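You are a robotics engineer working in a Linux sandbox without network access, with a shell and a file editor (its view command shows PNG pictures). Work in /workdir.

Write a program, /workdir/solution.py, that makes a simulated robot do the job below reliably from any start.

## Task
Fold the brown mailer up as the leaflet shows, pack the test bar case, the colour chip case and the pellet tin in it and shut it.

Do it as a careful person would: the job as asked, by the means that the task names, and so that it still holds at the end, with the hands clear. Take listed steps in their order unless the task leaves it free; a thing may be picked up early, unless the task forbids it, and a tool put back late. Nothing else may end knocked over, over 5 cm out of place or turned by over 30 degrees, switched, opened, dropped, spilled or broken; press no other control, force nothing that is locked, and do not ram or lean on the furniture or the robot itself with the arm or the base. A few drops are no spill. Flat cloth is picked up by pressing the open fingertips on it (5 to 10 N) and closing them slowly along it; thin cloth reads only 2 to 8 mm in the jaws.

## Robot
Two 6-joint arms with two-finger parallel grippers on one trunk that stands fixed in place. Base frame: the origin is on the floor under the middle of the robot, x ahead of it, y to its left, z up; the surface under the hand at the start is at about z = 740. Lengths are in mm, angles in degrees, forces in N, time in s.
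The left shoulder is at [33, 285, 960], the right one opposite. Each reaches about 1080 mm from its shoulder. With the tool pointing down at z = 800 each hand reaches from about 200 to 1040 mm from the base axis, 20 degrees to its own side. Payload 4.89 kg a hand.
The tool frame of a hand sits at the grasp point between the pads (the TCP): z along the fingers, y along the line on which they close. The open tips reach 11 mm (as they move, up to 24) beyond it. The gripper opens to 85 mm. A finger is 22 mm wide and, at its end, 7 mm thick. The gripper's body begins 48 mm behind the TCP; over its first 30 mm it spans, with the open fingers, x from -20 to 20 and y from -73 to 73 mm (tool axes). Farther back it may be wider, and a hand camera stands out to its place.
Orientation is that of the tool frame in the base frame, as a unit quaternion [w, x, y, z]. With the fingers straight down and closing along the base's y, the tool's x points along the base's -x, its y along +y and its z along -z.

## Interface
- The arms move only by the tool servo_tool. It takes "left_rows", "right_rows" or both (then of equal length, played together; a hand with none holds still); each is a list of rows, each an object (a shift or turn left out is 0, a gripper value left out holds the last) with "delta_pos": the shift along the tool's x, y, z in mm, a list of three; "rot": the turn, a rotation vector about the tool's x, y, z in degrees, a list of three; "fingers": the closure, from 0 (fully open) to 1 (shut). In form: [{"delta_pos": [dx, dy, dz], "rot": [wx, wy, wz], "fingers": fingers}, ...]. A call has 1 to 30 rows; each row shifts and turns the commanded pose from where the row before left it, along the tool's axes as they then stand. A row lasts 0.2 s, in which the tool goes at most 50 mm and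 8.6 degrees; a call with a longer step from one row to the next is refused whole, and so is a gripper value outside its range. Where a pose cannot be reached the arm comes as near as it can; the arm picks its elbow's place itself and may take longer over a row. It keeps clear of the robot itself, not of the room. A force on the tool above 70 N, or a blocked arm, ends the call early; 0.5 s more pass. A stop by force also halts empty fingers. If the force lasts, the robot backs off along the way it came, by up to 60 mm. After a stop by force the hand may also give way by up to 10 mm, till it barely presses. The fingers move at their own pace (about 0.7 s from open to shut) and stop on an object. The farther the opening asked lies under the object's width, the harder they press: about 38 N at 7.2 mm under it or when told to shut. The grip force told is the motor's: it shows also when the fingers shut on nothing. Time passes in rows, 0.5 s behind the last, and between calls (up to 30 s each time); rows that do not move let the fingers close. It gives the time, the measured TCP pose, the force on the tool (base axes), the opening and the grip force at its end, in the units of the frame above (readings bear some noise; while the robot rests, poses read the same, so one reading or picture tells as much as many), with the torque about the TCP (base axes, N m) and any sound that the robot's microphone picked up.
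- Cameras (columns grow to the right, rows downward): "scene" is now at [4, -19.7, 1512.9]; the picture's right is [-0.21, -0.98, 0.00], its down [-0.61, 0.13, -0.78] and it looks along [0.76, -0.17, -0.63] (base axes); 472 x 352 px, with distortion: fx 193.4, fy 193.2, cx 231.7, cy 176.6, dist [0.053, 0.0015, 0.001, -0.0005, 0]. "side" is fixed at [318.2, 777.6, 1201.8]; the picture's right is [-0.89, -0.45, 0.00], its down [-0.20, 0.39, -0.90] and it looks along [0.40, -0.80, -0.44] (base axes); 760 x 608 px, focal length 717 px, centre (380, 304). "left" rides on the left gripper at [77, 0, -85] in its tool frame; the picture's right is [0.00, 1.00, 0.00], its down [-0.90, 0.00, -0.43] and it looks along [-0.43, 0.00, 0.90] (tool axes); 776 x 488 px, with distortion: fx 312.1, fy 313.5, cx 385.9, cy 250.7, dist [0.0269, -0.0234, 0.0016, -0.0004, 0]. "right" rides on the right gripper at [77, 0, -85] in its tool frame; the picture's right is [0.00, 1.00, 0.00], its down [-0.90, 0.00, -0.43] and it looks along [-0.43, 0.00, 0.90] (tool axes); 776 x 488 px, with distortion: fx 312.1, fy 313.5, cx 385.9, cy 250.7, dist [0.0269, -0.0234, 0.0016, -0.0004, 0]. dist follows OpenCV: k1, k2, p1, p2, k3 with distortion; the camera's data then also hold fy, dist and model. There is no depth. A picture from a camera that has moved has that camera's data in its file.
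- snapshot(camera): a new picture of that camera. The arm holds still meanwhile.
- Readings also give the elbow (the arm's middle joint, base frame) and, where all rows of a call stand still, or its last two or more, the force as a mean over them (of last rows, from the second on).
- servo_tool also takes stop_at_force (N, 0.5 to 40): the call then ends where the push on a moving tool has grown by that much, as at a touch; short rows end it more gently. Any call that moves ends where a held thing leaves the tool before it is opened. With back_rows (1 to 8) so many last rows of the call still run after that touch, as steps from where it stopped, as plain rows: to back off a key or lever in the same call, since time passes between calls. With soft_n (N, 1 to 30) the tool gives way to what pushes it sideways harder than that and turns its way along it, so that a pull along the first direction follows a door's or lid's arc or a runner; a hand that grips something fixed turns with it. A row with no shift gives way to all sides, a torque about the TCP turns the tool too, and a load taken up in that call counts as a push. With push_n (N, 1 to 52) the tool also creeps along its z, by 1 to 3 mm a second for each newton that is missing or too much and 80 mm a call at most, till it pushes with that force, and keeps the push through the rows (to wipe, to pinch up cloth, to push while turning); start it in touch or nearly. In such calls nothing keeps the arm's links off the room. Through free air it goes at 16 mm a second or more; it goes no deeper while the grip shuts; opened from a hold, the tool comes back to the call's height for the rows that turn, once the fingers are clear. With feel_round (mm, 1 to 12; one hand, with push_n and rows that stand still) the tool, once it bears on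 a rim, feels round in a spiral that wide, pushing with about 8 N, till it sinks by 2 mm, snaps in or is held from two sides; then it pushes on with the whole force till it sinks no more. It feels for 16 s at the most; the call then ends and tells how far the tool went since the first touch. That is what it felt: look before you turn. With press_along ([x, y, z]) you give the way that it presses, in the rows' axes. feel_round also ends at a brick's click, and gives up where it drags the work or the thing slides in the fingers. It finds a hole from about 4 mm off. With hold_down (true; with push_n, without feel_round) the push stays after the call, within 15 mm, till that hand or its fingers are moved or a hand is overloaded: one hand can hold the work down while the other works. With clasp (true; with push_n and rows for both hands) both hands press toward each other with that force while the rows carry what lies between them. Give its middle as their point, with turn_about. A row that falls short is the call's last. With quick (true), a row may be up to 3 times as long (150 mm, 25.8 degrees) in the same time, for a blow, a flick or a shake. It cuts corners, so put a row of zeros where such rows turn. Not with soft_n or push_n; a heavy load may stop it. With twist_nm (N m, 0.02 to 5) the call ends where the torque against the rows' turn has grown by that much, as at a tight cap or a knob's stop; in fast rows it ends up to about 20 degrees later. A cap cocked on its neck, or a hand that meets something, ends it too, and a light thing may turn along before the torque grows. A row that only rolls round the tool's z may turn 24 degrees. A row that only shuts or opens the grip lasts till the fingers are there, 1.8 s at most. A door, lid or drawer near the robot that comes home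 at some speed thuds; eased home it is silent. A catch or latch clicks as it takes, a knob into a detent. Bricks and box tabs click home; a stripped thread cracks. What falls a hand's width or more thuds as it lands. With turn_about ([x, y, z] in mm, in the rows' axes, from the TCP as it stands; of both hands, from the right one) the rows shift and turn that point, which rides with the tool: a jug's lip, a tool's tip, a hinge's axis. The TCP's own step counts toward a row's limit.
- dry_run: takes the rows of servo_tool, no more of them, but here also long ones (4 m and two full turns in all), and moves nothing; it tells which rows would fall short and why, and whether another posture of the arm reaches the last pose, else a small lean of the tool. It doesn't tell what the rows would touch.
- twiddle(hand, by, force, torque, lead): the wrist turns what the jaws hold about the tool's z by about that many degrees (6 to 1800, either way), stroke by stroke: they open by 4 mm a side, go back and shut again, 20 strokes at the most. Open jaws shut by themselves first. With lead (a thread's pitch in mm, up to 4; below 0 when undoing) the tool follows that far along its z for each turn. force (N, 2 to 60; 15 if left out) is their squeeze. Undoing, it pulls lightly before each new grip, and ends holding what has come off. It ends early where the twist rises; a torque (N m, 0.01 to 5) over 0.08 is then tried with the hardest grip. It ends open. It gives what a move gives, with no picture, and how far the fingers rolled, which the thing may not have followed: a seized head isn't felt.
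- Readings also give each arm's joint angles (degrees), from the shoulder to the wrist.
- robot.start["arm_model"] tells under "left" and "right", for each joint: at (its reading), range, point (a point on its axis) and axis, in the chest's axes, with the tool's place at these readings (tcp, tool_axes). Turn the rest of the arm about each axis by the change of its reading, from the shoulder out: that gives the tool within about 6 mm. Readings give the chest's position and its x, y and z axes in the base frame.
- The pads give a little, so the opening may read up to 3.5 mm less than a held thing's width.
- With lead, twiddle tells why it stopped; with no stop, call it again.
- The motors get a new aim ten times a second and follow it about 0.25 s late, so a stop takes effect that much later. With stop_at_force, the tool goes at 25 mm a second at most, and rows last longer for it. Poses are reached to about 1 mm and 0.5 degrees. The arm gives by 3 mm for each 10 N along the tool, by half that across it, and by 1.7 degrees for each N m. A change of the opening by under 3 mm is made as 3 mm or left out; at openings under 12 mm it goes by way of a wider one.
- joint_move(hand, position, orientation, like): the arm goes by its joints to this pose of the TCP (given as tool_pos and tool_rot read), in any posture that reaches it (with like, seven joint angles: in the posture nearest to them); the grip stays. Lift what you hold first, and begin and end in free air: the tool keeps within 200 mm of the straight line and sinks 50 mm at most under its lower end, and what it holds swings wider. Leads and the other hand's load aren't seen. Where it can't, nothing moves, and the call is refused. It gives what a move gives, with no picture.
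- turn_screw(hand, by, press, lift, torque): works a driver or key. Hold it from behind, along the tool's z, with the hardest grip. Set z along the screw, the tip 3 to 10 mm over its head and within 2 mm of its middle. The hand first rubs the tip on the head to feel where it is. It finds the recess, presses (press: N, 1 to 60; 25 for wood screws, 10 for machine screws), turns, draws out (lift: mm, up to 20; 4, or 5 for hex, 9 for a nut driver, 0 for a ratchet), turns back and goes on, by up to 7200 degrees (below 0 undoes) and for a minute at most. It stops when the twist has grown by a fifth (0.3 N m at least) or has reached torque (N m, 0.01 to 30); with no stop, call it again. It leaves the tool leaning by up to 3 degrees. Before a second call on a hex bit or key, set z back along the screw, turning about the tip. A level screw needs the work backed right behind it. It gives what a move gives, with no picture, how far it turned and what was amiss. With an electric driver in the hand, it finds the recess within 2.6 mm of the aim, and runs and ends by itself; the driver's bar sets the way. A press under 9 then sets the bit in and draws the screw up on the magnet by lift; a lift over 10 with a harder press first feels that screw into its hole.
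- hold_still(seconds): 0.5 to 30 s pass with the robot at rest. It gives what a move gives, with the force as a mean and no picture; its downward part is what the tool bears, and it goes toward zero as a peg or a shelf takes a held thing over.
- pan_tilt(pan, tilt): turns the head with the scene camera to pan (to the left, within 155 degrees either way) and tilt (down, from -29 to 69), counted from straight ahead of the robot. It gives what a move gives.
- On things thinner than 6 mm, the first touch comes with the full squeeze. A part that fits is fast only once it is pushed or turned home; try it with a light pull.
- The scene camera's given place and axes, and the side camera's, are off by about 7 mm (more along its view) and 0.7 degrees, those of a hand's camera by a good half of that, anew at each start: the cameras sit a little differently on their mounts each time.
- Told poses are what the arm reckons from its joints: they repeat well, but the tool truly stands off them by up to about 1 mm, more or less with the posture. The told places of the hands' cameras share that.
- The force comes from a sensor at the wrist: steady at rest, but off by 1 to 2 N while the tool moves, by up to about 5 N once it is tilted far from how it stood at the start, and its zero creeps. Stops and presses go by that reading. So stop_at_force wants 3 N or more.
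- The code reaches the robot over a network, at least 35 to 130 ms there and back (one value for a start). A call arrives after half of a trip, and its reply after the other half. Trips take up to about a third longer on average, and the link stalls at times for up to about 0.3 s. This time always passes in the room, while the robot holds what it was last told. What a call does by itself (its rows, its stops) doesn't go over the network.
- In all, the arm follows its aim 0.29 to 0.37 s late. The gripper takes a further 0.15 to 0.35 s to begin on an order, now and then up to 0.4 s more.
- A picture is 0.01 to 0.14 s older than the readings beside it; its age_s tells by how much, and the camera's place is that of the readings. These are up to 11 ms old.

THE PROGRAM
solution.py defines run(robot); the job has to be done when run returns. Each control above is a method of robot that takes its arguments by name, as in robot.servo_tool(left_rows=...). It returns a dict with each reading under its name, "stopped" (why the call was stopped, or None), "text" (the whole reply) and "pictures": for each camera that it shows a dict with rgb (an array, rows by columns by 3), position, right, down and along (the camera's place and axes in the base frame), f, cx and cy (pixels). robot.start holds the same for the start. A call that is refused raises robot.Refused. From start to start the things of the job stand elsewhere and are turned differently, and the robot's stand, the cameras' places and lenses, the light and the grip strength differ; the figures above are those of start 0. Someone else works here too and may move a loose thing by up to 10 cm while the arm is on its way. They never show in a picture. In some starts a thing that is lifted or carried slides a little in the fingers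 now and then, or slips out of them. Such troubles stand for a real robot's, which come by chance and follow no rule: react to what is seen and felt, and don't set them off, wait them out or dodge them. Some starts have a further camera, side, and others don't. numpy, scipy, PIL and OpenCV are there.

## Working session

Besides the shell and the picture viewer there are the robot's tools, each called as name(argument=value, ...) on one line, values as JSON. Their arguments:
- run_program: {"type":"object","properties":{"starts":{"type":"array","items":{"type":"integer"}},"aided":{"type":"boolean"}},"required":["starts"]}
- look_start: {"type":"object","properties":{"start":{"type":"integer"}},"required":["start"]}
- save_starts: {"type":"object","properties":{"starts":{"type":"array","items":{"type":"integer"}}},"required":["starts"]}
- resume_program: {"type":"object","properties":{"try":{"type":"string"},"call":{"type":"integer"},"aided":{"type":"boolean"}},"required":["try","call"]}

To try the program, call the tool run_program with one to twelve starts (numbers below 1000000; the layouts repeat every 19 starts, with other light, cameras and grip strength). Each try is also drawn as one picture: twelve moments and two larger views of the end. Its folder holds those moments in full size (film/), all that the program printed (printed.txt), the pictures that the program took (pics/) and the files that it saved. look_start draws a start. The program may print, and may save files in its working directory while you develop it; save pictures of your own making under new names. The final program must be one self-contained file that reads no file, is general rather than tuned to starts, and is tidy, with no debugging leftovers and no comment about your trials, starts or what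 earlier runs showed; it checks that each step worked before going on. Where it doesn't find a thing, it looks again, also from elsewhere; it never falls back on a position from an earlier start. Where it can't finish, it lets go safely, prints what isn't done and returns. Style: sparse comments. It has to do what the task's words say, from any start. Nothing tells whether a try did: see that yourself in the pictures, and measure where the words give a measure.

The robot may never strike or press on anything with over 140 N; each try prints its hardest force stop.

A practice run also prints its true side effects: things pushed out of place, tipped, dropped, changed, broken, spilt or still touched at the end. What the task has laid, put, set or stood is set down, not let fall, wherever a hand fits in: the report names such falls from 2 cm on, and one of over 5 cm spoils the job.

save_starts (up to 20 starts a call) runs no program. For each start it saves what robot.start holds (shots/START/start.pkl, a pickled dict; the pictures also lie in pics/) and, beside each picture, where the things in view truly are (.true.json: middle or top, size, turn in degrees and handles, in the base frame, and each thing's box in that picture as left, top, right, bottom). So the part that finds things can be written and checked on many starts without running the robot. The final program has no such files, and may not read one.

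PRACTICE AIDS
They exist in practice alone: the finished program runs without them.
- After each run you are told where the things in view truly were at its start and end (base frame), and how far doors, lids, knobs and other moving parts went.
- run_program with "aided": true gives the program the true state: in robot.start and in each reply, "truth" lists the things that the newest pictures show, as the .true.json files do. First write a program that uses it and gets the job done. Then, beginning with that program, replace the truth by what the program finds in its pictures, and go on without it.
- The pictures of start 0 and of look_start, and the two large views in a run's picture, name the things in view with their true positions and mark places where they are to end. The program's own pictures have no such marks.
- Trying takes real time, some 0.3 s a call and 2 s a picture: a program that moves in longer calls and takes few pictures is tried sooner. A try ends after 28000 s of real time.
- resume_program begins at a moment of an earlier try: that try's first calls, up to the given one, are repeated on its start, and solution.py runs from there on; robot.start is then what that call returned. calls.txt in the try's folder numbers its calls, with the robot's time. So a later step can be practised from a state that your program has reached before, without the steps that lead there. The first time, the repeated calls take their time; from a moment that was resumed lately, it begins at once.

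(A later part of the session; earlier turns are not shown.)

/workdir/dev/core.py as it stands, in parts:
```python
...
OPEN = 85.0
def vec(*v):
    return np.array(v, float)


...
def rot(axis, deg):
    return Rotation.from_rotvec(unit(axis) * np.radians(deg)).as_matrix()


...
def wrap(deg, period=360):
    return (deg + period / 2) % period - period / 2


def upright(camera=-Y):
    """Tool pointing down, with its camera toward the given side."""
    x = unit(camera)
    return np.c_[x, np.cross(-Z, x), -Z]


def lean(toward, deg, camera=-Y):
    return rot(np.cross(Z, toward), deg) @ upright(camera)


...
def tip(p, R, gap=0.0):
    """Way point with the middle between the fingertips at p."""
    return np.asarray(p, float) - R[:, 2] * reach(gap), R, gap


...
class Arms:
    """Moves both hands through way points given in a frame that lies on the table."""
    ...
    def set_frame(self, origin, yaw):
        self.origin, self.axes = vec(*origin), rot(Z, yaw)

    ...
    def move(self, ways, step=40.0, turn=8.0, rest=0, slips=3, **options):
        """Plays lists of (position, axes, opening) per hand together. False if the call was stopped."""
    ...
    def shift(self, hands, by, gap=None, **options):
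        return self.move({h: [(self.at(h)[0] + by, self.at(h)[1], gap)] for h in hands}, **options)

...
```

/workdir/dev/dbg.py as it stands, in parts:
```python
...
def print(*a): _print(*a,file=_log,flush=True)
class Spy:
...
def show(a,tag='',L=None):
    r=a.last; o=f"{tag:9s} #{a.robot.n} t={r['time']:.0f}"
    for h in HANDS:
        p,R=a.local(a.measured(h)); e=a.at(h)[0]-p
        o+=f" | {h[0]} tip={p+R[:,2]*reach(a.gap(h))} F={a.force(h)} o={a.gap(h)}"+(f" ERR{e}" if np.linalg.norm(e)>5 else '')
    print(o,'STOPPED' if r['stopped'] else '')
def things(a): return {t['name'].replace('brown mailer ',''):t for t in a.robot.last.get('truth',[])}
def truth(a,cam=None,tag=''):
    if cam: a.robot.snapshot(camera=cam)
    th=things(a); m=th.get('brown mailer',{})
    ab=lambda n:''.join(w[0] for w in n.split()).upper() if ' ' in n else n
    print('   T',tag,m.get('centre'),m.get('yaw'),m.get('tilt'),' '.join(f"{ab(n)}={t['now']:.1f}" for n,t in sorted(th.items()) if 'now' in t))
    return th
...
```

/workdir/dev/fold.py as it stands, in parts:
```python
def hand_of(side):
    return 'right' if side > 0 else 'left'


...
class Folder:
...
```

run_program(starts=[1,15,11], aided=true)

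```text
start 1: the program ran to its end; ended at 90 s after 53 calls; force stops 0; side effects: none; picture: runs/032_start1/film.png
truly, at the start (base frame, mm): brown mailer middle [780.0, 50.0, 742.0], turned 138.0 degrees; test bar case middle [644.0, 333.0, 749.0], turned -128.0 degrees; brown mailer inside top [777.0, 47.0, 743.0], turned 138.0 degrees; colour chip case middle [790.0, 301.0, 748.0], turned -125.0 degrees; pellet tin middle [684.0, -355.0, 749.0], turned -7.0 degrees; brown mailer tuck flap middle [610.0, -142.0, 742.0], turned to -0.0 degrees (shut 90.0, open 0.0); brown mailer right front ear middle [748.0, 195.0, 742.0], turned to -0.0 degrees (shut 90.0, open 0.0); brown mailer left lid wing middle [747.0, -154.0, 742.0], turned to 0.0 degrees (shut 90.0, open 0.0); brown mailer right inner wall middle [631.0, 182.0, 741.0], turned to 0.0 degrees (shut 90.0, open 0.0); brown mailer lid middle [664.0, -80.0, 742.0], turned to 0.0 degrees (shut 90.0, open 0.0); brown mailer right wall top middle [657.0, 160.0, 741.0], turned to 0.0 degrees (shut 90.0, open 0.0); brown mailer right outer wall middle [683.0, 137.0, 742.0], turned to -0.0 degrees (shut 90.0, open 0.0); brown mailer left back ear middle [812.0, -94.0, 741.0], turned to 0.0 degrees (shut 90.0, open 0.0); brown mailer right lid wing middle [582.0, -7.0, 742.0], turned to 0.0 degrees (shut 90.0, open 0.0); brown mailer back wall middle [722.0, -16.0, 741.0], turned to 0.0 degrees (shut 90.0, open 0.0); brown mailer front wall middle [838.0, 116.0, 742.0], turned to -0.0 degrees (shut 90.0, open 0.0)
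truly, at the end (base frame, mm): brown mailer middle [780.0, 50.0, 741.0], turned 141.0 degrees; test bar case middle [644.0, 333.0, 749.0], turned -128.0 degrees; brown mailer inside top [777.0, 47.0, 743.0], turned 141.0 degrees; colour chip case middle [790.0, 301.0, 748.0], turned -125.0 degrees; pellet tin middle [684.0, -355.0, 749.0], turned -7.0 degrees; brown mailer right front ear middle [740.0, 193.0, 742.0], turned to 0.0 degrees (shut 90.0, open 0.0); brown mailer front wall middle [835.0, 119.0, 742.0], turned to 0.2 degrees (shut 90.0, open 0.0); brown mailer left lid wing middle [757.0, -155.0, 742.0], turned to 0.1 degrees (shut 90.0, open 0.0); brown mailer right outer wall middle [678.0, 131.0, 742.0], turned to 0.0 degrees (shut 90.0, open 0.0); brown mailer right wall top middle [651.0, 153.0, 742.0], turned to -0.0 degrees (shut 90.0, open 0.0); brown mailer tuck flap middle [619.0, -151.0, 742.0], turned to -0.0 degrees (shut 90.0, open 0.0); brown mailer right inner wall middle [624.0, 175.0, 742.0], turned to 0.0 degrees (shut 90.0, open 0.0); brown mailer lid middle [671.0, -86.0, 742.0], turned to 0.0 degrees (shut 90.0, open 0.0); brown mailer left front ear middle [928.0, 43.0, 742.0], turned to 0.0 degrees (shut 90.0, open 0.0); brown mailer left back ear middle [820.0, -92.0, 742.0], turned to 0.1 degrees (shut 90.0, open 0.0); brown mailer right back ear middle [632.0, 57.0, 742.0], turned to 0.1 degrees (shut 90.0, open 0.0)
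truly, parts that move: brown mailer tuck flap turns from 90 (shut) to 0 (open) degrees: -0 at the start, -0 to -0 on the way, -0 at the end; brown mailer right front ear turns from 90 (shut) to 0 (open) degrees: -0 at the start, -0 to -0 on the way, 0 at the end; brown mailer left lid wing turns from 90 (shut) to 0 (open) degrees: 0 at the start, 0 to 0.1 on the way, 0.1 at the end; brown mailer right inner wall turns from 90 (shut) to 0 (open) degrees: 0 at the start, 0 to 0.1 on the way, 0 at the end; brown mailer lid turns from 90 (shut) to 0 (open) degrees: 0 at the start, 0 to 0 on the way, 0 at the end; brown mailer right wall top turns from 90 (shut) to 0 (open) degrees: 0 at the start, -0.1 to 0.5 on the way, -0 at the end; brown mailer right outer wall turns from 90 (shut) to 0 (open) degrees: -0 at the start, -0 to 0.1 on the way, 0 at the end; brown mailer left back ear turns from 90 (shut) to 0 (open) degrees: 0 at the start, 0 to 0.1 on the way, 0.1 at the end

start 15: the program ran to its end; ended at 85 s after 51 calls; force stops 0; side effects: none; picture: runs/032_start15/film.png
truly, at the start (base frame, mm): brown mailer middle [829.0, -73.0, 741.0], turned 50.0 degrees; test bar case middle [802.0, 292.0, 749.0], turned -46.0 degrees; brown mailer inside top [826.0, -70.0, 743.0], turned 50.0 degrees; colour chip case middle [599.0, 282.0, 748.0], turned 46.0 degrees; pellet tin middle [780.0, -471.0, 749.0], turned -166.0 degrees; brown mailer left inner wall middle [701.0, -224.0, 741.0], turned to 0.0 degrees (shut 90.0, open 0.0); brown mailer left wall top middle [723.0, -198.0, 741.0], turned to 0.0 degrees (shut 90.0, open 0.0); brown mailer tuck flap middle [633.0, 94.0, 741.0], turned to -0.0 degrees (shut 90.0, open 0.0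); brown mailer left back ear middle [686.0, -108.0, 741.0], turned to 0.0 degrees (shut 90.0, open 0.0); brown mailer left outer wall middle [745.0, -172.0, 741.0], turned to -0.0 degrees (shut 90.0, open 0.0); brown mailer left lid wing middle [625.0, -44.0, 741.0], turned to 0.0 degrees (shut 90.0, open 0.0); brown mailer right lid wing middle [767.0, 125.0, 741.0], turned to 0.0 degrees (shut 90.0, open 0.0); brown mailer lid middle [696.0, 40.0, 741.0], turned to -0.0 degrees (shut 90.0, open 0.0); brown mailer left front ear middle [818.0, -220.0, 741.0], turned to -0.0 degrees (shut 90.0, open 0.0); brown mailer back wall middle [762.0, -16.0, 741.0], turned to -0.0 degrees (shut 90.0, open 0.0)
truly, at the end (base frame, mm): brown mailer middle [824.0, -69.0, 742.0], turned 47.0 degrees; test bar case middle [802.0, 292.0, 749.0], turned -46.0 degrees; brown mailer inside top [821.0, -67.0, 743.0], turned 47.0 degrees; colour chip case middle [599.0, 282.0, 748.0], turned 46.0 degrees; pellet tin middle [780.0, -471.0, 749.0], turned -166.0 degrees; brown mailer tuck flap middle [637.0, 107.0, 742.0], turned to -0.0 degrees (shut 90.0, open 0.0); brown mailer right lid wing middle [772.0, 131.0, 742.0], turned to 0.1 degrees (shut 90.0, open 0.0); brown mailer lid middle [697.0, 50.0, 742.0], turned to -0.0 degrees (shut 90.0, open 0.0); brown mailer left front ear middle [804.0, -216.0, 742.0], turned to 0.0 degrees (shut 90.0, open 0.0); brown mailer left inner wall middle [687.0, -214.0, 742.0], turned to -0.0 degrees (shut 90.0, open 0.0); brown mailer left lid wing middle [621.0, -30.0, 742.0], turned to 0.2 degrees (shut 90.0, open 0.0); brown mailer left wall top middle [710.0, -189.0, 742.0], turned to -0.0 degrees (shut 90.0, open 0.0); brown mailer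 left outer wall middle [734.0, -164.0, 742.0], turned to 0.1 degrees (shut 90.0, open 0.0); brown mailer right back ear middle [843.0, 77.0, 742.0], turned to 0.0 degrees (shut 90.0, open 0.0); brown mailer back wall middle [760.0, -9.0, 742.0], turned to 0.0 degrees (shut 90.0, open 0.0); brown mailer front wall middle [887.0, -130.0, 742.0], turned to 0.2 degrees (shut 90.0, open 0.0)
truly, parts that move: brown mailer left inner wall turns from 90 (shut) to 0 (open) degrees: 0 at the start, 0 to 0 on the way, -0 at the end; brown mailer left wall top turns from 90 (shut) to 0 (open) degrees: 0 at the start, 0 to 0 on the way, -0 at the end; brown mailer tuck flap turns from 90 (shut) to 0 (open) degrees: -0 at the start, -0 to -0 on the way, -0 at the end; brown mailer left back ear turns from 90 (shut) to 0 (open) degrees: 0 at the start, 0 to 0.1 on the way, 0.1 at the end; brown mailer left outer wall turns from 90 (shut) to 0 (open) degrees: -0 at the start, -0 to 0.1 on the way, 0.1 at the end; brown mailer left lid wing turns from 90 (shut) to 0 (open) degrees: 0 at the start, 0 to 0.2 on the way, 0.2 at the end; brown mailer right lid wing turns from 90 (shut) to 0 (open) degrees: 0 at the start, 0 to 0.1 on the way, 0.1 at the end; brown mailer lid turns from 90 (shut) to 0 (open) degrees: -0 at the start, -0 to -0 on the way, -0 at the end

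start 11: the program ran to its end; ended at 92 s after 53 calls; force stops 0; side effects: none; picture: runs/032_start11/film.png
truly, at the start (base frame, mm): brown mailer middle [700.0, -6.0, 741.0], turned -33.0 degrees; test bar case middle [592.0, 323.0, 749.0], turned -139.0 degrees; brown mailer inside top [702.0, -3.0, 743.0], turned -33.0 degrees; colour chip case middle [777.0, 376.0, 748.0], turned 120.0 degrees; pellet tin middle [608.0, -422.0, 749.0], turned -77.0 degrees; brown mailer front wall middle [651.0, -80.0, 741.0], turned to 0.0 degrees (shut 90.0, open 0.0); brown mailer right front ear middle [752.0, -145.0, 741.0], turned to -0.0 degrees (shut 90.0, open 0.0); brown mailer left front ear middle [552.0, -13.0, 741.0], turned to -0.0 degrees (shut 90.0, open 0.0); brown mailer left lid wing middle [704.0, 200.0, 741.0], turned to 0.0 degrees (shut 90.0, open 0.0); brown mailer right outer wall middle [808.0, -78.0, 741.0], turned to -0.0 degrees (shut 90.0, open 0.0); brown mailer left back ear middle [647.0, 132.0, 741.0], turned to 0.0 degrees (shut 90.0, open 0.0); brown mailer right wall top middle [837.0, -97.0, 741.0], turned to 0.0 degrees (shut 90.0, open 0.0); brown mailer right inner wall middle [866.0, -116.0, 741.0], turned to 0.0 degrees (shut 90.0, open 0.0); brown mailer left inner wall middle [533.0, 103.0, 741.0], turned to 0.0 degrees (shut 90.0, open 0.0); brown mailer left outer wall middle [591.0, 65.0, 741.0], turned to -0.0 degrees (shut 90.0, open 0.0); brown mailer left wall top middle [562.0, 84.0, 741.0], turned to 0.0 degrees (shut 90.0, open 0.0)
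truly, at the end (base frame, mm): brown mailer middle [704.0, 3.0, 742.0], turned -39.0 degrees; test bar case middle [592.0, 323.0, 749.0], turned -139.0 degrees; brown mailer inside top [706.0, 6.0, 743.0], turned -39.0 degrees; colour chip case middle [777.0, 376.0, 748.0], turned 120.0 degrees; pellet tin middle [608.0, -422.0, 749.0], turned -77.0 degrees; brown mailer tuck flap middle [865.0, 204.0, 742.0], turned to -0.0 degrees (shut 90.0, open 0.0); brown mailer left lid wing middle [727.0, 208.0, 742.0], turned to 0.1 degrees (shut 90.0, open 0.0); brown mailer lid middle [813.0, 139.0, 742.0], turned to -0.0 degrees (shut 90.0, open 0.0); brown mailer left back ear middle [665.0, 146.0, 742.0], turned to 0.1 degrees (shut 90.0, open 0.0); brown mailer right front ear middle [743.0, -140.0, 742.0], turned to 0.0 degrees (shut 90.0, open 0.0); brown mailer back wall middle [759.0, 72.0, 742.0], turned to 0.0 degrees (shut 90.0, open 0.0); brown mailer right lid wing middle [899.0, 70.0, 742.0], turned to 0.1 degrees (shut 90.0, open 0.0); pellet jar middle [1150.0, 460.0, 787.0], turned -89.0 degrees; leaflet middle [1045.0, 77.0, 873.0], turned -85.0 degrees; brown mailer left wall top middle [575.0, 106.0, 742.0], turned to 0.0 degrees (shut 90.0, open 0.0); brown mailer left outer wall middle [602.0, 85.0, 742.0], turned to 0.0 degrees (shut 90.0, open 0.0)
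truly, parts that move: brown mailer front wall turns from 90 (shut) to 0 (open) degrees: 0 at the start, 0 to 0.1 on the way, 0.1 at the end; brown mailer right front ear turns from 90 (shut) to 0 (open) degrees: -0 at the start, -0 to -0 on the way, 0 at the end; brown mailer left front ear turns from 90 (shut) to 0 (open) degrees: -0 at the start, -0 to -0 on the way, 0 at the end; brown mailer left lid wing turns from 90 (shut) to 0 (open) degrees: 0 at the start, 0 to 0.1 on the way, 0.1 at the end; brown mailer right outer wall turns from 90 (shut) to 0 (open) degrees: -0 at the start, -0 to 0.3 on the way, -0 at the end; brown mailer left back ear turns from 90 (shut) to 0 (open) degrees: 0 at the start, 0 to 0.1 on the way, 0.1 at the end; brown mailer right wall top turns from 90 (shut) to 0 (open) degrees: 0 at the start, 0 to 0.4 on the way, 0 at the end; brown mailer right inner wall turns from 90 (shut) to 0 (open) degrees: 0 at the start, 0 to 0 on the way, -0 at the end
```

```bash
cd /workdir && for d in $(ls -d runs/* | tail -3); do echo $d; grep -E "asked|real|STOP|ERR" $d/log.txt | cut -c1-200; done; ls $d/pics
```

```text
runs/032_start1
  KEY stopped in row 7 (right hand) the force on the tool changed by as much as was asked; the commanded pose now lies on the row's line
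touch     #4 t=8 | l tip=[-300.5  -79.9  250.3] F=[ 0.9  0.8 -0.2] o=85.2 | r tip=[-15.  188.5   2.8] F=[-0.1  0.2 -0.5] o=85.2 STOPPED
  !! STOP 6 stopped in row 3 (right hand): the held thing left the tool; the commanded pose is now the measured one
(0, 47) asked 20.0 got 1.0
  KEY stopped in row 8 (right hand) the force on the tool changed by as much as was asked; the commanded pose now lies on the row's line
touch     #10 t=17 | l tip=[-300.3  -80.   250.2] F=[ 0.1  0.9 -0.7] o=85.2 | r tip=[-49.6 220.2   2.6] F=[-0.4  0.2  0.5] o=85.2 STOPPED
  !! STOP 12 stopped in row 3 (right hand): the held thing left the tool; the commanded pose is now the measured one
(0, 0) asked 20.0 got 0.0
touch     #16 t=26 | l tip=[-300.3  -79.9  250.2] F=[0.5 0.2 0.6] o=85.2 | r tip=[ 16.7 162.3   2.6] F=[-0.7  0.3  0.3] o=85.2 STOPPED
  !! STOP 18 stopped in row 3 (right hand): the held thing left the tool; the commanded pose is now the measured one
(0, 88) asked 20.0 got 1.0
touch     #22 t=38 | l tip=[-300.3  -79.9  250.2] F=[ 0.   0.2 -0.3] o=85.2 | r tip=[-132.3  118.4    2.6] F=[-0.4  0.3  0.3] o=85.2 STOPPED
  !! STOP 24 stopped in row 3 (right hand): the held thing left the tool; the commanded pose is now the measured one
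(130, 0) asked 20.0 got 1.0
touch     #28 t=48 | l tip=[-300.3  -79.9  250.2] F=[0.3 0.1 0.4] o=85.2 | r tip=[-154.4   90.9    2.7] F=[-0.  -0.4  0. ] o=85.2 STOPPED
  !! STOP 30 stopped in row 3 (right hand): the held thing left the tool; the commanded pose is now the measured one
(165, 0) asked 20.0 got 0.0
real 1798104613.611903 1798104714.1280236
runs/032_start11
  KEY stopped in row 8 (right hand) the force on the tool changed by as much as was asked; the commanded pose now lies on the row's line
touch     #4 t=8 | l tip=[-300.1  -80.5  250.3] F=[ 0.1 -0.2  0.2] o=85.3 | r tip=[-33.3 166.5   2.7] F=[ 0.3 -0.1  1.4] o=85.3 STOPPED
  !! STOP 6 stopped in row 3 (right hand): the held thing left the tool; the commanded pose is now the measured one
(0, 47) asked -20.0 got -1.0
  KEY stopped in row 7 (right hand) the force on the tool changed by as much as was asked; the commanded pose now lies on the row's line
touch     #10 t=17 | l tip=[-300.   -80.1  250.4] F=[ 0.2 -0.8  0. ] o=85.3 | r tip=[  6.4 139.4   2.7] F=[ 0.1 -0.2  0.6] o=85.3 STOPPED
  !! STOP 12 stopped in row 3 (right hand): the held thing left the tool; the commanded pose is now the measured one
(0, 0) asked -20.0 got 0.0
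touch     #16 t=26 | l tip=[-299.8  -80.2  250.3] F=[-0.1 -0.2 -0.1] o=85.3 | r tip=[-67.1 188.9   3. ] F=[ 0.8 -0.2  1.3] o=85.3 STOPPED
  !! STOP 18 stopped in row 3 (right hand): the held thing left the tool; the commanded pose is now the measured one
(0, 88) asked -20.0 got -1.0
touch     #22 t=37 | l tip=[-300.   -80.5  250.5] F=[-0.1 -0.5  0. ] o=85.3 | r tip=[ 80.6 244.7   2.7] F=[0.7 0.3 1.5] o=85.3 STOPPED
  !! STOP 24 stopped in row 3 (right hand): the held thing left the tool; the commanded pose is now the measured one
(130, 0) asked -20.0 got -3.0
touch     #28 t=49 | l tip=[-300.2  -80.2  250.5] F=[-0.1 -0.2 -0.6] o=85.3 | r tip=[100.2 271.7   2.8] F=[ 1.3 -0.1  1.8] o=85.3 STOPPED
  !! STOP 30 stopped in row 3 (right hand): the held thing left the tool; the commanded pose is now the measured one
(165, 0) asked -20.0 got -1.0
real 1798104613.8975084 1798104719.1899014
runs/032_start15
  KEY stopped in row 7 (right hand) the force on the tool changed by as much as was asked; the commanded pose now lies on the row's line
touch     #4 t=7 | l tip=[-300.4  -79.9  250.2] F=[-0.2  0.3  0.4] o=85.1 | r tip=[ 42.5 232.9   2.3] F=[-0.1  0.   0.9] o=85.1 STOPPED
  !! STOP 6 stopped in row 3 (right hand): the held thing left the tool; the commanded pose is now the measured one
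(0, 47) asked -20.0 got 0.0
  KEY stopped in row 8 (right hand) the force on the tool changed by as much as was asked; the commanded pose now lies on the row's line
touch     #10 t=16 | l tip=[-300.2  -79.7  250.1] F=[ 0.1  0.2 -0.2] o=85.1 | r tip=[ 72.4 269.1   2.5] F=[ 0.4 -0.8  1.5] o=85.1 STOPPED
  !! STOP 12 stopped in row 3 (right hand): the held thing left the tool; the commanded pose is now the measured one
(0, 0) asked -20.0 got -1.0
touch     #16 t=25 | l tip=[-300.1  -79.8  250.4] F=[ 0.6  0.4 -0.3] o=85.1 | r tip=[ 14.3 202.4   2.6] F=[-0.1 -0.3  0.6] o=85.1 STOPPED
  !! STOP 18 stopped in row 3 (right hand): the held thing left the tool; the commanded pose is now the measured one
(0, 88) asked -20.0 got 0.0
touch     #22 t=36 | l tip=[-300.   -79.8  250.2] F=[0.5 0.2 0. ] o=85.1 | r tip=[-13.8 310.6  65.1] F=[0.1 0.1 0.2] o=85.1 ERR[-12.3  42.7 -69. ] 
turned    #23 t=39 | l tip=[-300.1  -80.3  250.6] F=[ 0.4  0.2 -0.3] o=85.1 | r tip=[-13.8 310.8   1.9] F=[ 1.1 -2.4  8.9] o=85.5 ERR[-12.3  42.5  -5.7] 
(130, 0) asked -20.0 got 0.0
touch     #27 t=44 | l tip=[-300.2  -79.8  250.3] F=[ 0.7 -0.   0.2] o=85.1 | r tip=[-16.2 314.8  40.5] F=[ 0.2 -0.   0. ] o=85.1 ERR[-36.3  61.5 -44.4] 
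turned    #28 t=47 | l tip=[-300.   -80.3  250.7] F=[ 0.1  0.4 -0.1] o=85.1 | r tip=[-15.5 316.9   1.4] F=[ 3.3  0.5 19.2] o=86.6 ERR[-37.   59.5  -4.7] 
(165, 0) asked -20.0 got -2.0
top       #35 t=58 | l tip=[ -8.4  37.7 297.9] F=[ 0.1 -0.4 -0.3] o=85.1 ERR[19.   5.6  1.5] | r tip=[174.1  -6.  289.6] F=[-0.  -0.1  0.8] o=85.1 
top       #37 t=63 | l tip=[-114.2   25.1  275.3] F=[ 0.8  0.3 -0.8] o=85.1 ERR[17.4 18.9  8.3] | r tip=[174.   -6.  289.5] F=[-0.  -0.7  0.9] o=85.1 
top       #40 t=69 | l tip=[-184.7  -33.4  278. ] F=[ 0.7  0.6 -1.1] o=85.1 ERR[10.6 28.2 11.6] | r tip=[-10.2  43.6 300.1] F=[0.2 0.1 0.3] o=85.1 
top       #42 t=74 | l tip=[-184.6  -33.4  278. ] F=[ 0.7  0.2 -1.5] o=85.1 ERR[10.5 28.2 11.6] | r tip=[ 97.4  43.6 283.6] F=[ 0.  -0.2  0.6] o=85.1 
real 1798104614.1189928 1798104712.0576856
000_left.json
000_left.png
000_right.json
000_right.png
000_scene.json
000_scene.png
000_side.json
000_side.png
002_scene.json
002_scene.png
010_right.json
010_right.png
017_right.json
017_right.png
025_right.json
025_right.png
031_right.json
031_right.png
038_right.json
038_right.png
042_left.json
042_left.png
043_right.json
043_right.png
046_left.json
046_left.png
049_left.json
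049_left.png
053_right.json
053_right.png
056_right.json
056_right.png
058_scene.json
058_scene.png
060_left.json
060_left.png
062_left.json
062_left.png
065_right.json
065_right.png
```

```bash
cd /workdir
cat > dev/e14.py <<'E'

def pose(a):
    m=things(a)['brown mailer']; return vec(*m['centre'][:2],740), m['yaw']
def run(robot):
    a=Arms(Spy(robot)); a.set_frame((560,0,740),-90); f=Folder(a)
    a.move({'left':[tip((-300,-80,250),upright(),OPEN)],'right':[tip((300,-80,250),upright(),OPEN)]})
    a.robot.snapshot(camera='scene'); truth(a)
    for spot,ax,turn in (((0,47),X,20),((0,88),X,20),((130,0),Y,20)):
        c,yaw=pose(a); B=rot(Z,yaw)
        p=a.axes.T@(c+B@vec(*spot,0)-a.origin); d=a.axes.T@B@ax
        cam=np.cross(Z,d); cam*=np.sign(cam@-Y)
        R=upright(cam); h='right'
        a.move({h:[tip(p+90*Z,R,OPEN),tip(p+12*Z,R,OPEN)]})
        a.move({h:[tip(p-5*Z,R,OPEN)]},step=4,rest=2); show(a,'touch')
        turn*=np.sign(wrap(-90-yaw))
        a.move({h:[tip(p-5*Z,rot(Z,turn)@R,OPEN)]},turn=4,rest=2); show(a,'turned')
        a.shift([h],60*Z,rest=2)
        a.robot.snapshot(camera=h); truth(a); print(spot,'asked',turn,'got',wrap(pose(a)[1]-yaw))
    a.move({'right':[tip((300,-80,250),upright(),OPEN)]})
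    for r in (90,):
        c,yaw=pose(a); B=rot(Z,yaw)
        p=a.axes.T@(c+B@vec(0,30,0)-a.origin); turn=50*np.sign(wrap(-90-yaw))
        def ways(ts,z): return {hand_of(s):[tip(p+rot(Z,t)@(s*r*X)+z*Z,lean(s*X,15),0) for t in ts] for s in (-1,1)}
        a.move(ways([-turn/2],90)); a.move(ways([-turn/2],12)); a.move(ways([-turn/2],-3),step=4,rest=2); show(a,'touch')
        a.move(ways(np.linspace(-turn/2,turn/2,13),-3),rest=2); show(a,'turned')
        a.move(ways([turn/2],90))
        a.robot.snapshot(camera='right'); truth(a); print('two asked',turn,'got',wrap(pose(a)[1]-yaw), c+B@vec(0,30,0), pose(a)[0]+rot(Z,pose(a)[1])@vec(0,30,0))
E
./B dbg fold e14
```

```text
(no output)
```

run_program(starts=[1], aided=true)

```text
start 1: the program ran to its end; ended at 43 s after 25 calls; force stops 1, the hardest at 70 N; side effects: none; picture: runs/033_start1/film.png
truly, at the start (base frame, mm): brown mailer middle [780.0, 50.0, 742.0], turned 138.0 degrees; test bar case middle [644.0, 333.0, 749.0], turned -128.0 degrees; brown mailer inside top [777.0, 47.0, 743.0], turned 138.0 degrees; colour chip case middle [790.0, 301.0, 748.0], turned -125.0 degrees; pellet tin middle [684.0, -355.0, 749.0], turned -7.0 degrees; brown mailer tuck flap middle [610.0, -142.0, 742.0], turned to -0.0 degrees (shut 90.0, open 0.0); brown mailer right front ear middle [748.0, 195.0, 742.0], turned to -0.0 degrees (shut 90.0, open 0.0); brown mailer left lid wing middle [747.0, -154.0, 742.0], turned to 0.0 degrees (shut 90.0, open 0.0); brown mailer right inner wall middle [631.0, 182.0, 741.0], turned to 0.0 degrees (shut 90.0, open 0.0); brown mailer lid middle [664.0, -80.0, 742.0], turned to 0.0 degrees (shut 90.0, open 0.0); brown mailer right wall top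 middle [657.0, 160.0, 741.0], turned to 0.0 degrees (shut 90.0, open 0.0); brown mailer right outer wall middle [683.0, 137.0, 742.0], turned to -0.0 degrees (shut 90.0, open 0.0); brown mailer left back ear middle [812.0, -94.0, 741.0], turned to 0.0 degrees (shut 90.0, open 0.0); brown mailer right lid wing middle [582.0, -7.0, 742.0], turned to 0.0 degrees (shut 90.0, open 0.0); brown mailer back wall middle [722.0, -16.0, 741.0], turned to 0.0 degrees (shut 90.0, open 0.0); brown mailer front wall middle [838.0, 116.0, 742.0], turned to -0.0 degrees (shut 90.0, open 0.0)
truly, at the end (base frame, mm): brown mailer middle [773.0, 54.0, 742.0], turned 154.0 degrees; test bar case middle [644.0, 333.0, 749.0], turned -128.0 degrees; brown mailer inside top [772.0, 50.0, 743.0], turned 154.0 degrees; colour chip case middle [790.0, 301.0, 748.0], turned -125.0 degrees; pellet tin middle [684.0, -355.0, 749.0], turned -7.0 degrees; brown mailer left back ear middle [844.0, -76.0, 742.0], turned to 1.2 degrees (shut 90.0, open 0.0); brown mailer right outer wall middle [656.0, 110.0, 742.0], turned to 0.1 degrees (shut 90.0, open 0.0); brown mailer right front ear middle [703.0, 183.0, 742.0], turned to 0.1 degrees (shut 90.0, open 0.0); brown mailer back wall middle [735.0, -26.0, 742.0], turned to -0.0 degrees (shut 90.0, open 0.0); brown mailer front wall middle [811.0, 133.0, 742.0], turned to 0.2 degrees (shut 90.0, open 0.0); brown mailer left lid wing middle [798.0, -152.0, 742.0], turned to 0.9 degrees (shut 90.0, open 0.0); brown mailer right wall top middle [625.0, 125.0, 742.0], turned to 0.3 degrees (shut 90.0, open 0.0); brown mailer lid middle [698.0, -104.0, 742.0], turned to 0.1 degrees (shut 90.0, open 0.0); brown mailer left outer wall middle [891.0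, -2.0, 742.0], turned to 0.2 degrees (shut 90.0, open 0.0); brown mailer right back ear middle [628.0, 27.0, 742.0], turned to 0.8 degrees (shut 90.0, open 0.0); brown mailer right inner wall middle [594.0, 139.0, 742.0], turned to -0.0 degrees (shut 90.0, open 0.0)
truly, parts that move: brown mailer tuck flap turns from 90 (shut) to 0 (open) degrees: -0 at the start, -0 to -0 on the way, -0 at the end; brown mailer right front ear turns from 90 (shut) to 0 (open) degrees: -0 at the start, -0 to 0.1 on the way, 0.1 at the end; brown mailer left lid wing turns from 90 (shut) to 0 (open) degrees: 0 at the start, 0 to 0.9 on the way, 0.9 at the end; brown mailer right inner wall turns from 90 (shut) to 0 (open) degrees: 0 at the start, 0 to 0 on the way, -0 at the end; brown mailer lid turns from 90 (shut) to 0 (open) degrees: 0 at the start, 0 to 0.1 on the way, 0.1 at the end; brown mailer right wall top turns from 90 (shut) to 0 (open) degrees: 0 at the start, 0 to 0.4 on the way, 0.3 at the end; brown mailer right outer wall turns from 90 (shut) to 0 (open) degrees: -0 at the start, -0 to 0.1 on the way, 0.1 at the end; brown mailer left back ear turns from 90 (shut) to 0 (open) degrees: 0 at the start, 0 to 1.2 on the way, 1.2 at the end
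```

```bash
cd /workdir && ./LL | grep -v "   T"
```

```text
/workdir/runs/033_start1
  KEY left joints allow a turn about the tool's z of [170.0, -170.0]
  KEY right joints allow a turn about the tool's z of [170.0, -170.0]
  KEY taken 
  KEY left_mean force [0.57, -0.73, -0.32]
  KEY right_mean force [-3.57, -1.96, 12.03]
touch     #4 t=8 | l tip=[-300.7  -80.2  250.6] F=[ 0.7  0.6 -0.3] o=85.2 | r tip=[-15.  188.1   2.4] F=[ 2.  -3.6 12. ] o=85.6 ERR[-0.1  0.5 -7.1] 
turned    #5 t=10 | l tip=[-300.8  -80.2  250.5] F=[ 0.7  0.6 -0.3] o=85.2 | r tip=[-16.5 189.3   2.2] F=[-2.9 -0.3 10.5] o=86.4 ERR[ 1.4 -0.7 -6.6] 
(0, 47) asked 20.0 got 1.0
touch     #9 t=15 | l tip=[-300.7  -80.3  250.5] F=[ 0.8  0.5 -0.1] o=85.2 | r tip=[ 16.7 161.9   2.4] F=[ 2.5 -3.9 12.5] o=85.6 ERR[-0.3  0.4 -7.1] 
turned    #10 t=17 | l tip=[-300.7  -80.2  250.5] F=[ 0.8  0.5 -0.2] o=85.2 | r tip=[ 15.1 163.1   1.9] F=[-2.4 -1.4 10.9] o=86.8 ERR[ 1.3 -0.7 -6.1] 
  !! STOP 11 stopped in row 3 (right hand): the held thing left the tool; the commanded pose is now the measured one
  KEY stopped in row 3 (right hand) the held thing left the tool; the commanded pose is now the measured one
(0, 88) asked 20.0 got 0.0
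touch     #15 t=26 | l tip=[-300.6  -80.2  250.5] F=[0.6 0.7 0.2] o=85.2 | r tip=[-134.6  120.1    2.5] F=[ 2.9 -3.5 12. ] o=85.6 ERR[ 0.4 -0.2 -7.2] 
turned    #16 t=28 | l tip=[-300.7  -80.1  250.4] F=[0.6 0.7 0.3] o=85.2 | r tip=[-134.9  121.8    2.1] F=[-0.8  2.5 10. ] o=86.4 ERR[ 0.6 -1.8 -6.5] 
(130, 0) asked 20.0 got 1.0
touch     #22 t=39 | l tip=[-110.5  237.5    3. ] F=[-0.7 -1.8 10.4] ERR[ 0.9 -0.8 -6. ] | r tip=[ 53.3 161.5   3.1] F=[ 0.6 -3.6 10.8] ERR[ 0.2 -0.8 -6.1] 
  !! STOP 23 stopped in row 13 (right hand): the force on the tool passed its limit at 70 N (the readings are from after the stop); the commanded pose is now the measured one
  KEY stops so far 1, the hardest at 70 N
  KEY stopped in row 13 (right hand) the force on the tool passed its limit at 70 N (the readings are from after the stop); the commanded
turned    #23 t=42 | l tip=[-115.5  175.4    3.5] F=[-0.2 -0.1  1.7] | r tip=[ 57.9 225.2   3.6] F=[-0.8  1.   1.8] STOPPED
two asked 50.0 got 14.0 [758.7  28.  740. ] [759.8  27.  740. ]
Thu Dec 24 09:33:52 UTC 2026
```

View /workdir/runs/033_start1/film.png

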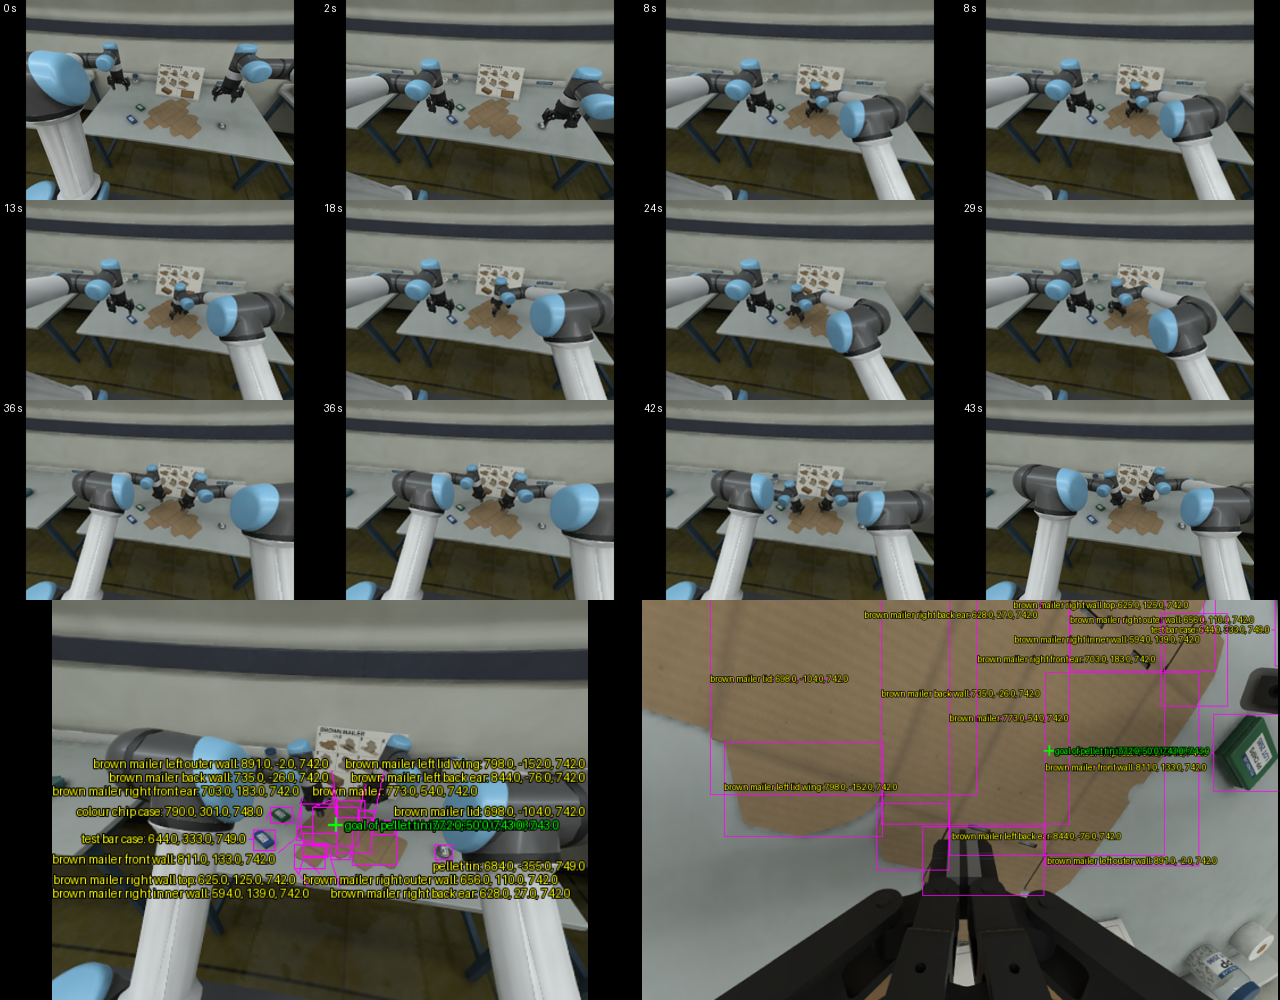

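```bash
cd /workdir && cat runs/033_start1/calls.txt | tail -6 | cut -c1-300; cat runs/033_start1/printed.txt | tail
```

```text
20 35.6 s servo_tool
21 36.8 s servo_tool
22 38.7 s servo_tool
23 41.8 s servo_tool
24 43.1 s servo_tool
25 43.2 s snapshot
```

```bash
cd /workdir; python3 - <<'E'
from PIL import Image
import glob
fs=[]
for r in ('032_start1','032_start15','032_start11'):
    p=sorted(glob.glob(f'runs/{r}/pics/*_left.png')+glob.glob(f'runs/{r}/pics/*_right.png'))
    print([x.split('/')[-1] for x in p[-9:]])
    fs+=[p[-9],p[-8],p[-3],p[-1]]
G=Image.new('RGB',(4*466,3*293))
for i,f in enumerate(fs): G.paste(Image.open(f).resize((466,293)),(i%4*466,i//4*293))
G.save('tmp/g.png')
E
cat runs/032_start1/pics/042_left.json
```

```text
['045_left.png', '046_right.png', '048_left.png', '051_left.png', '055_right.png', '058_right.png', '062_left.png', '064_left.png', '067_right.png']
['042_left.png', '043_right.png', '046_left.png', '049_left.png', '053_right.png', '056_right.png', '060_left.png', '062_left.png', '065_right.png']
['045_left.png', '046_right.png', '048_left.png', '051_left.png', '055_right.png', '058_right.png', '062_left.png', '064_left.png', '067_right.png']cat: runs/032_start1/pics/042_left.json: No such file or directory
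```

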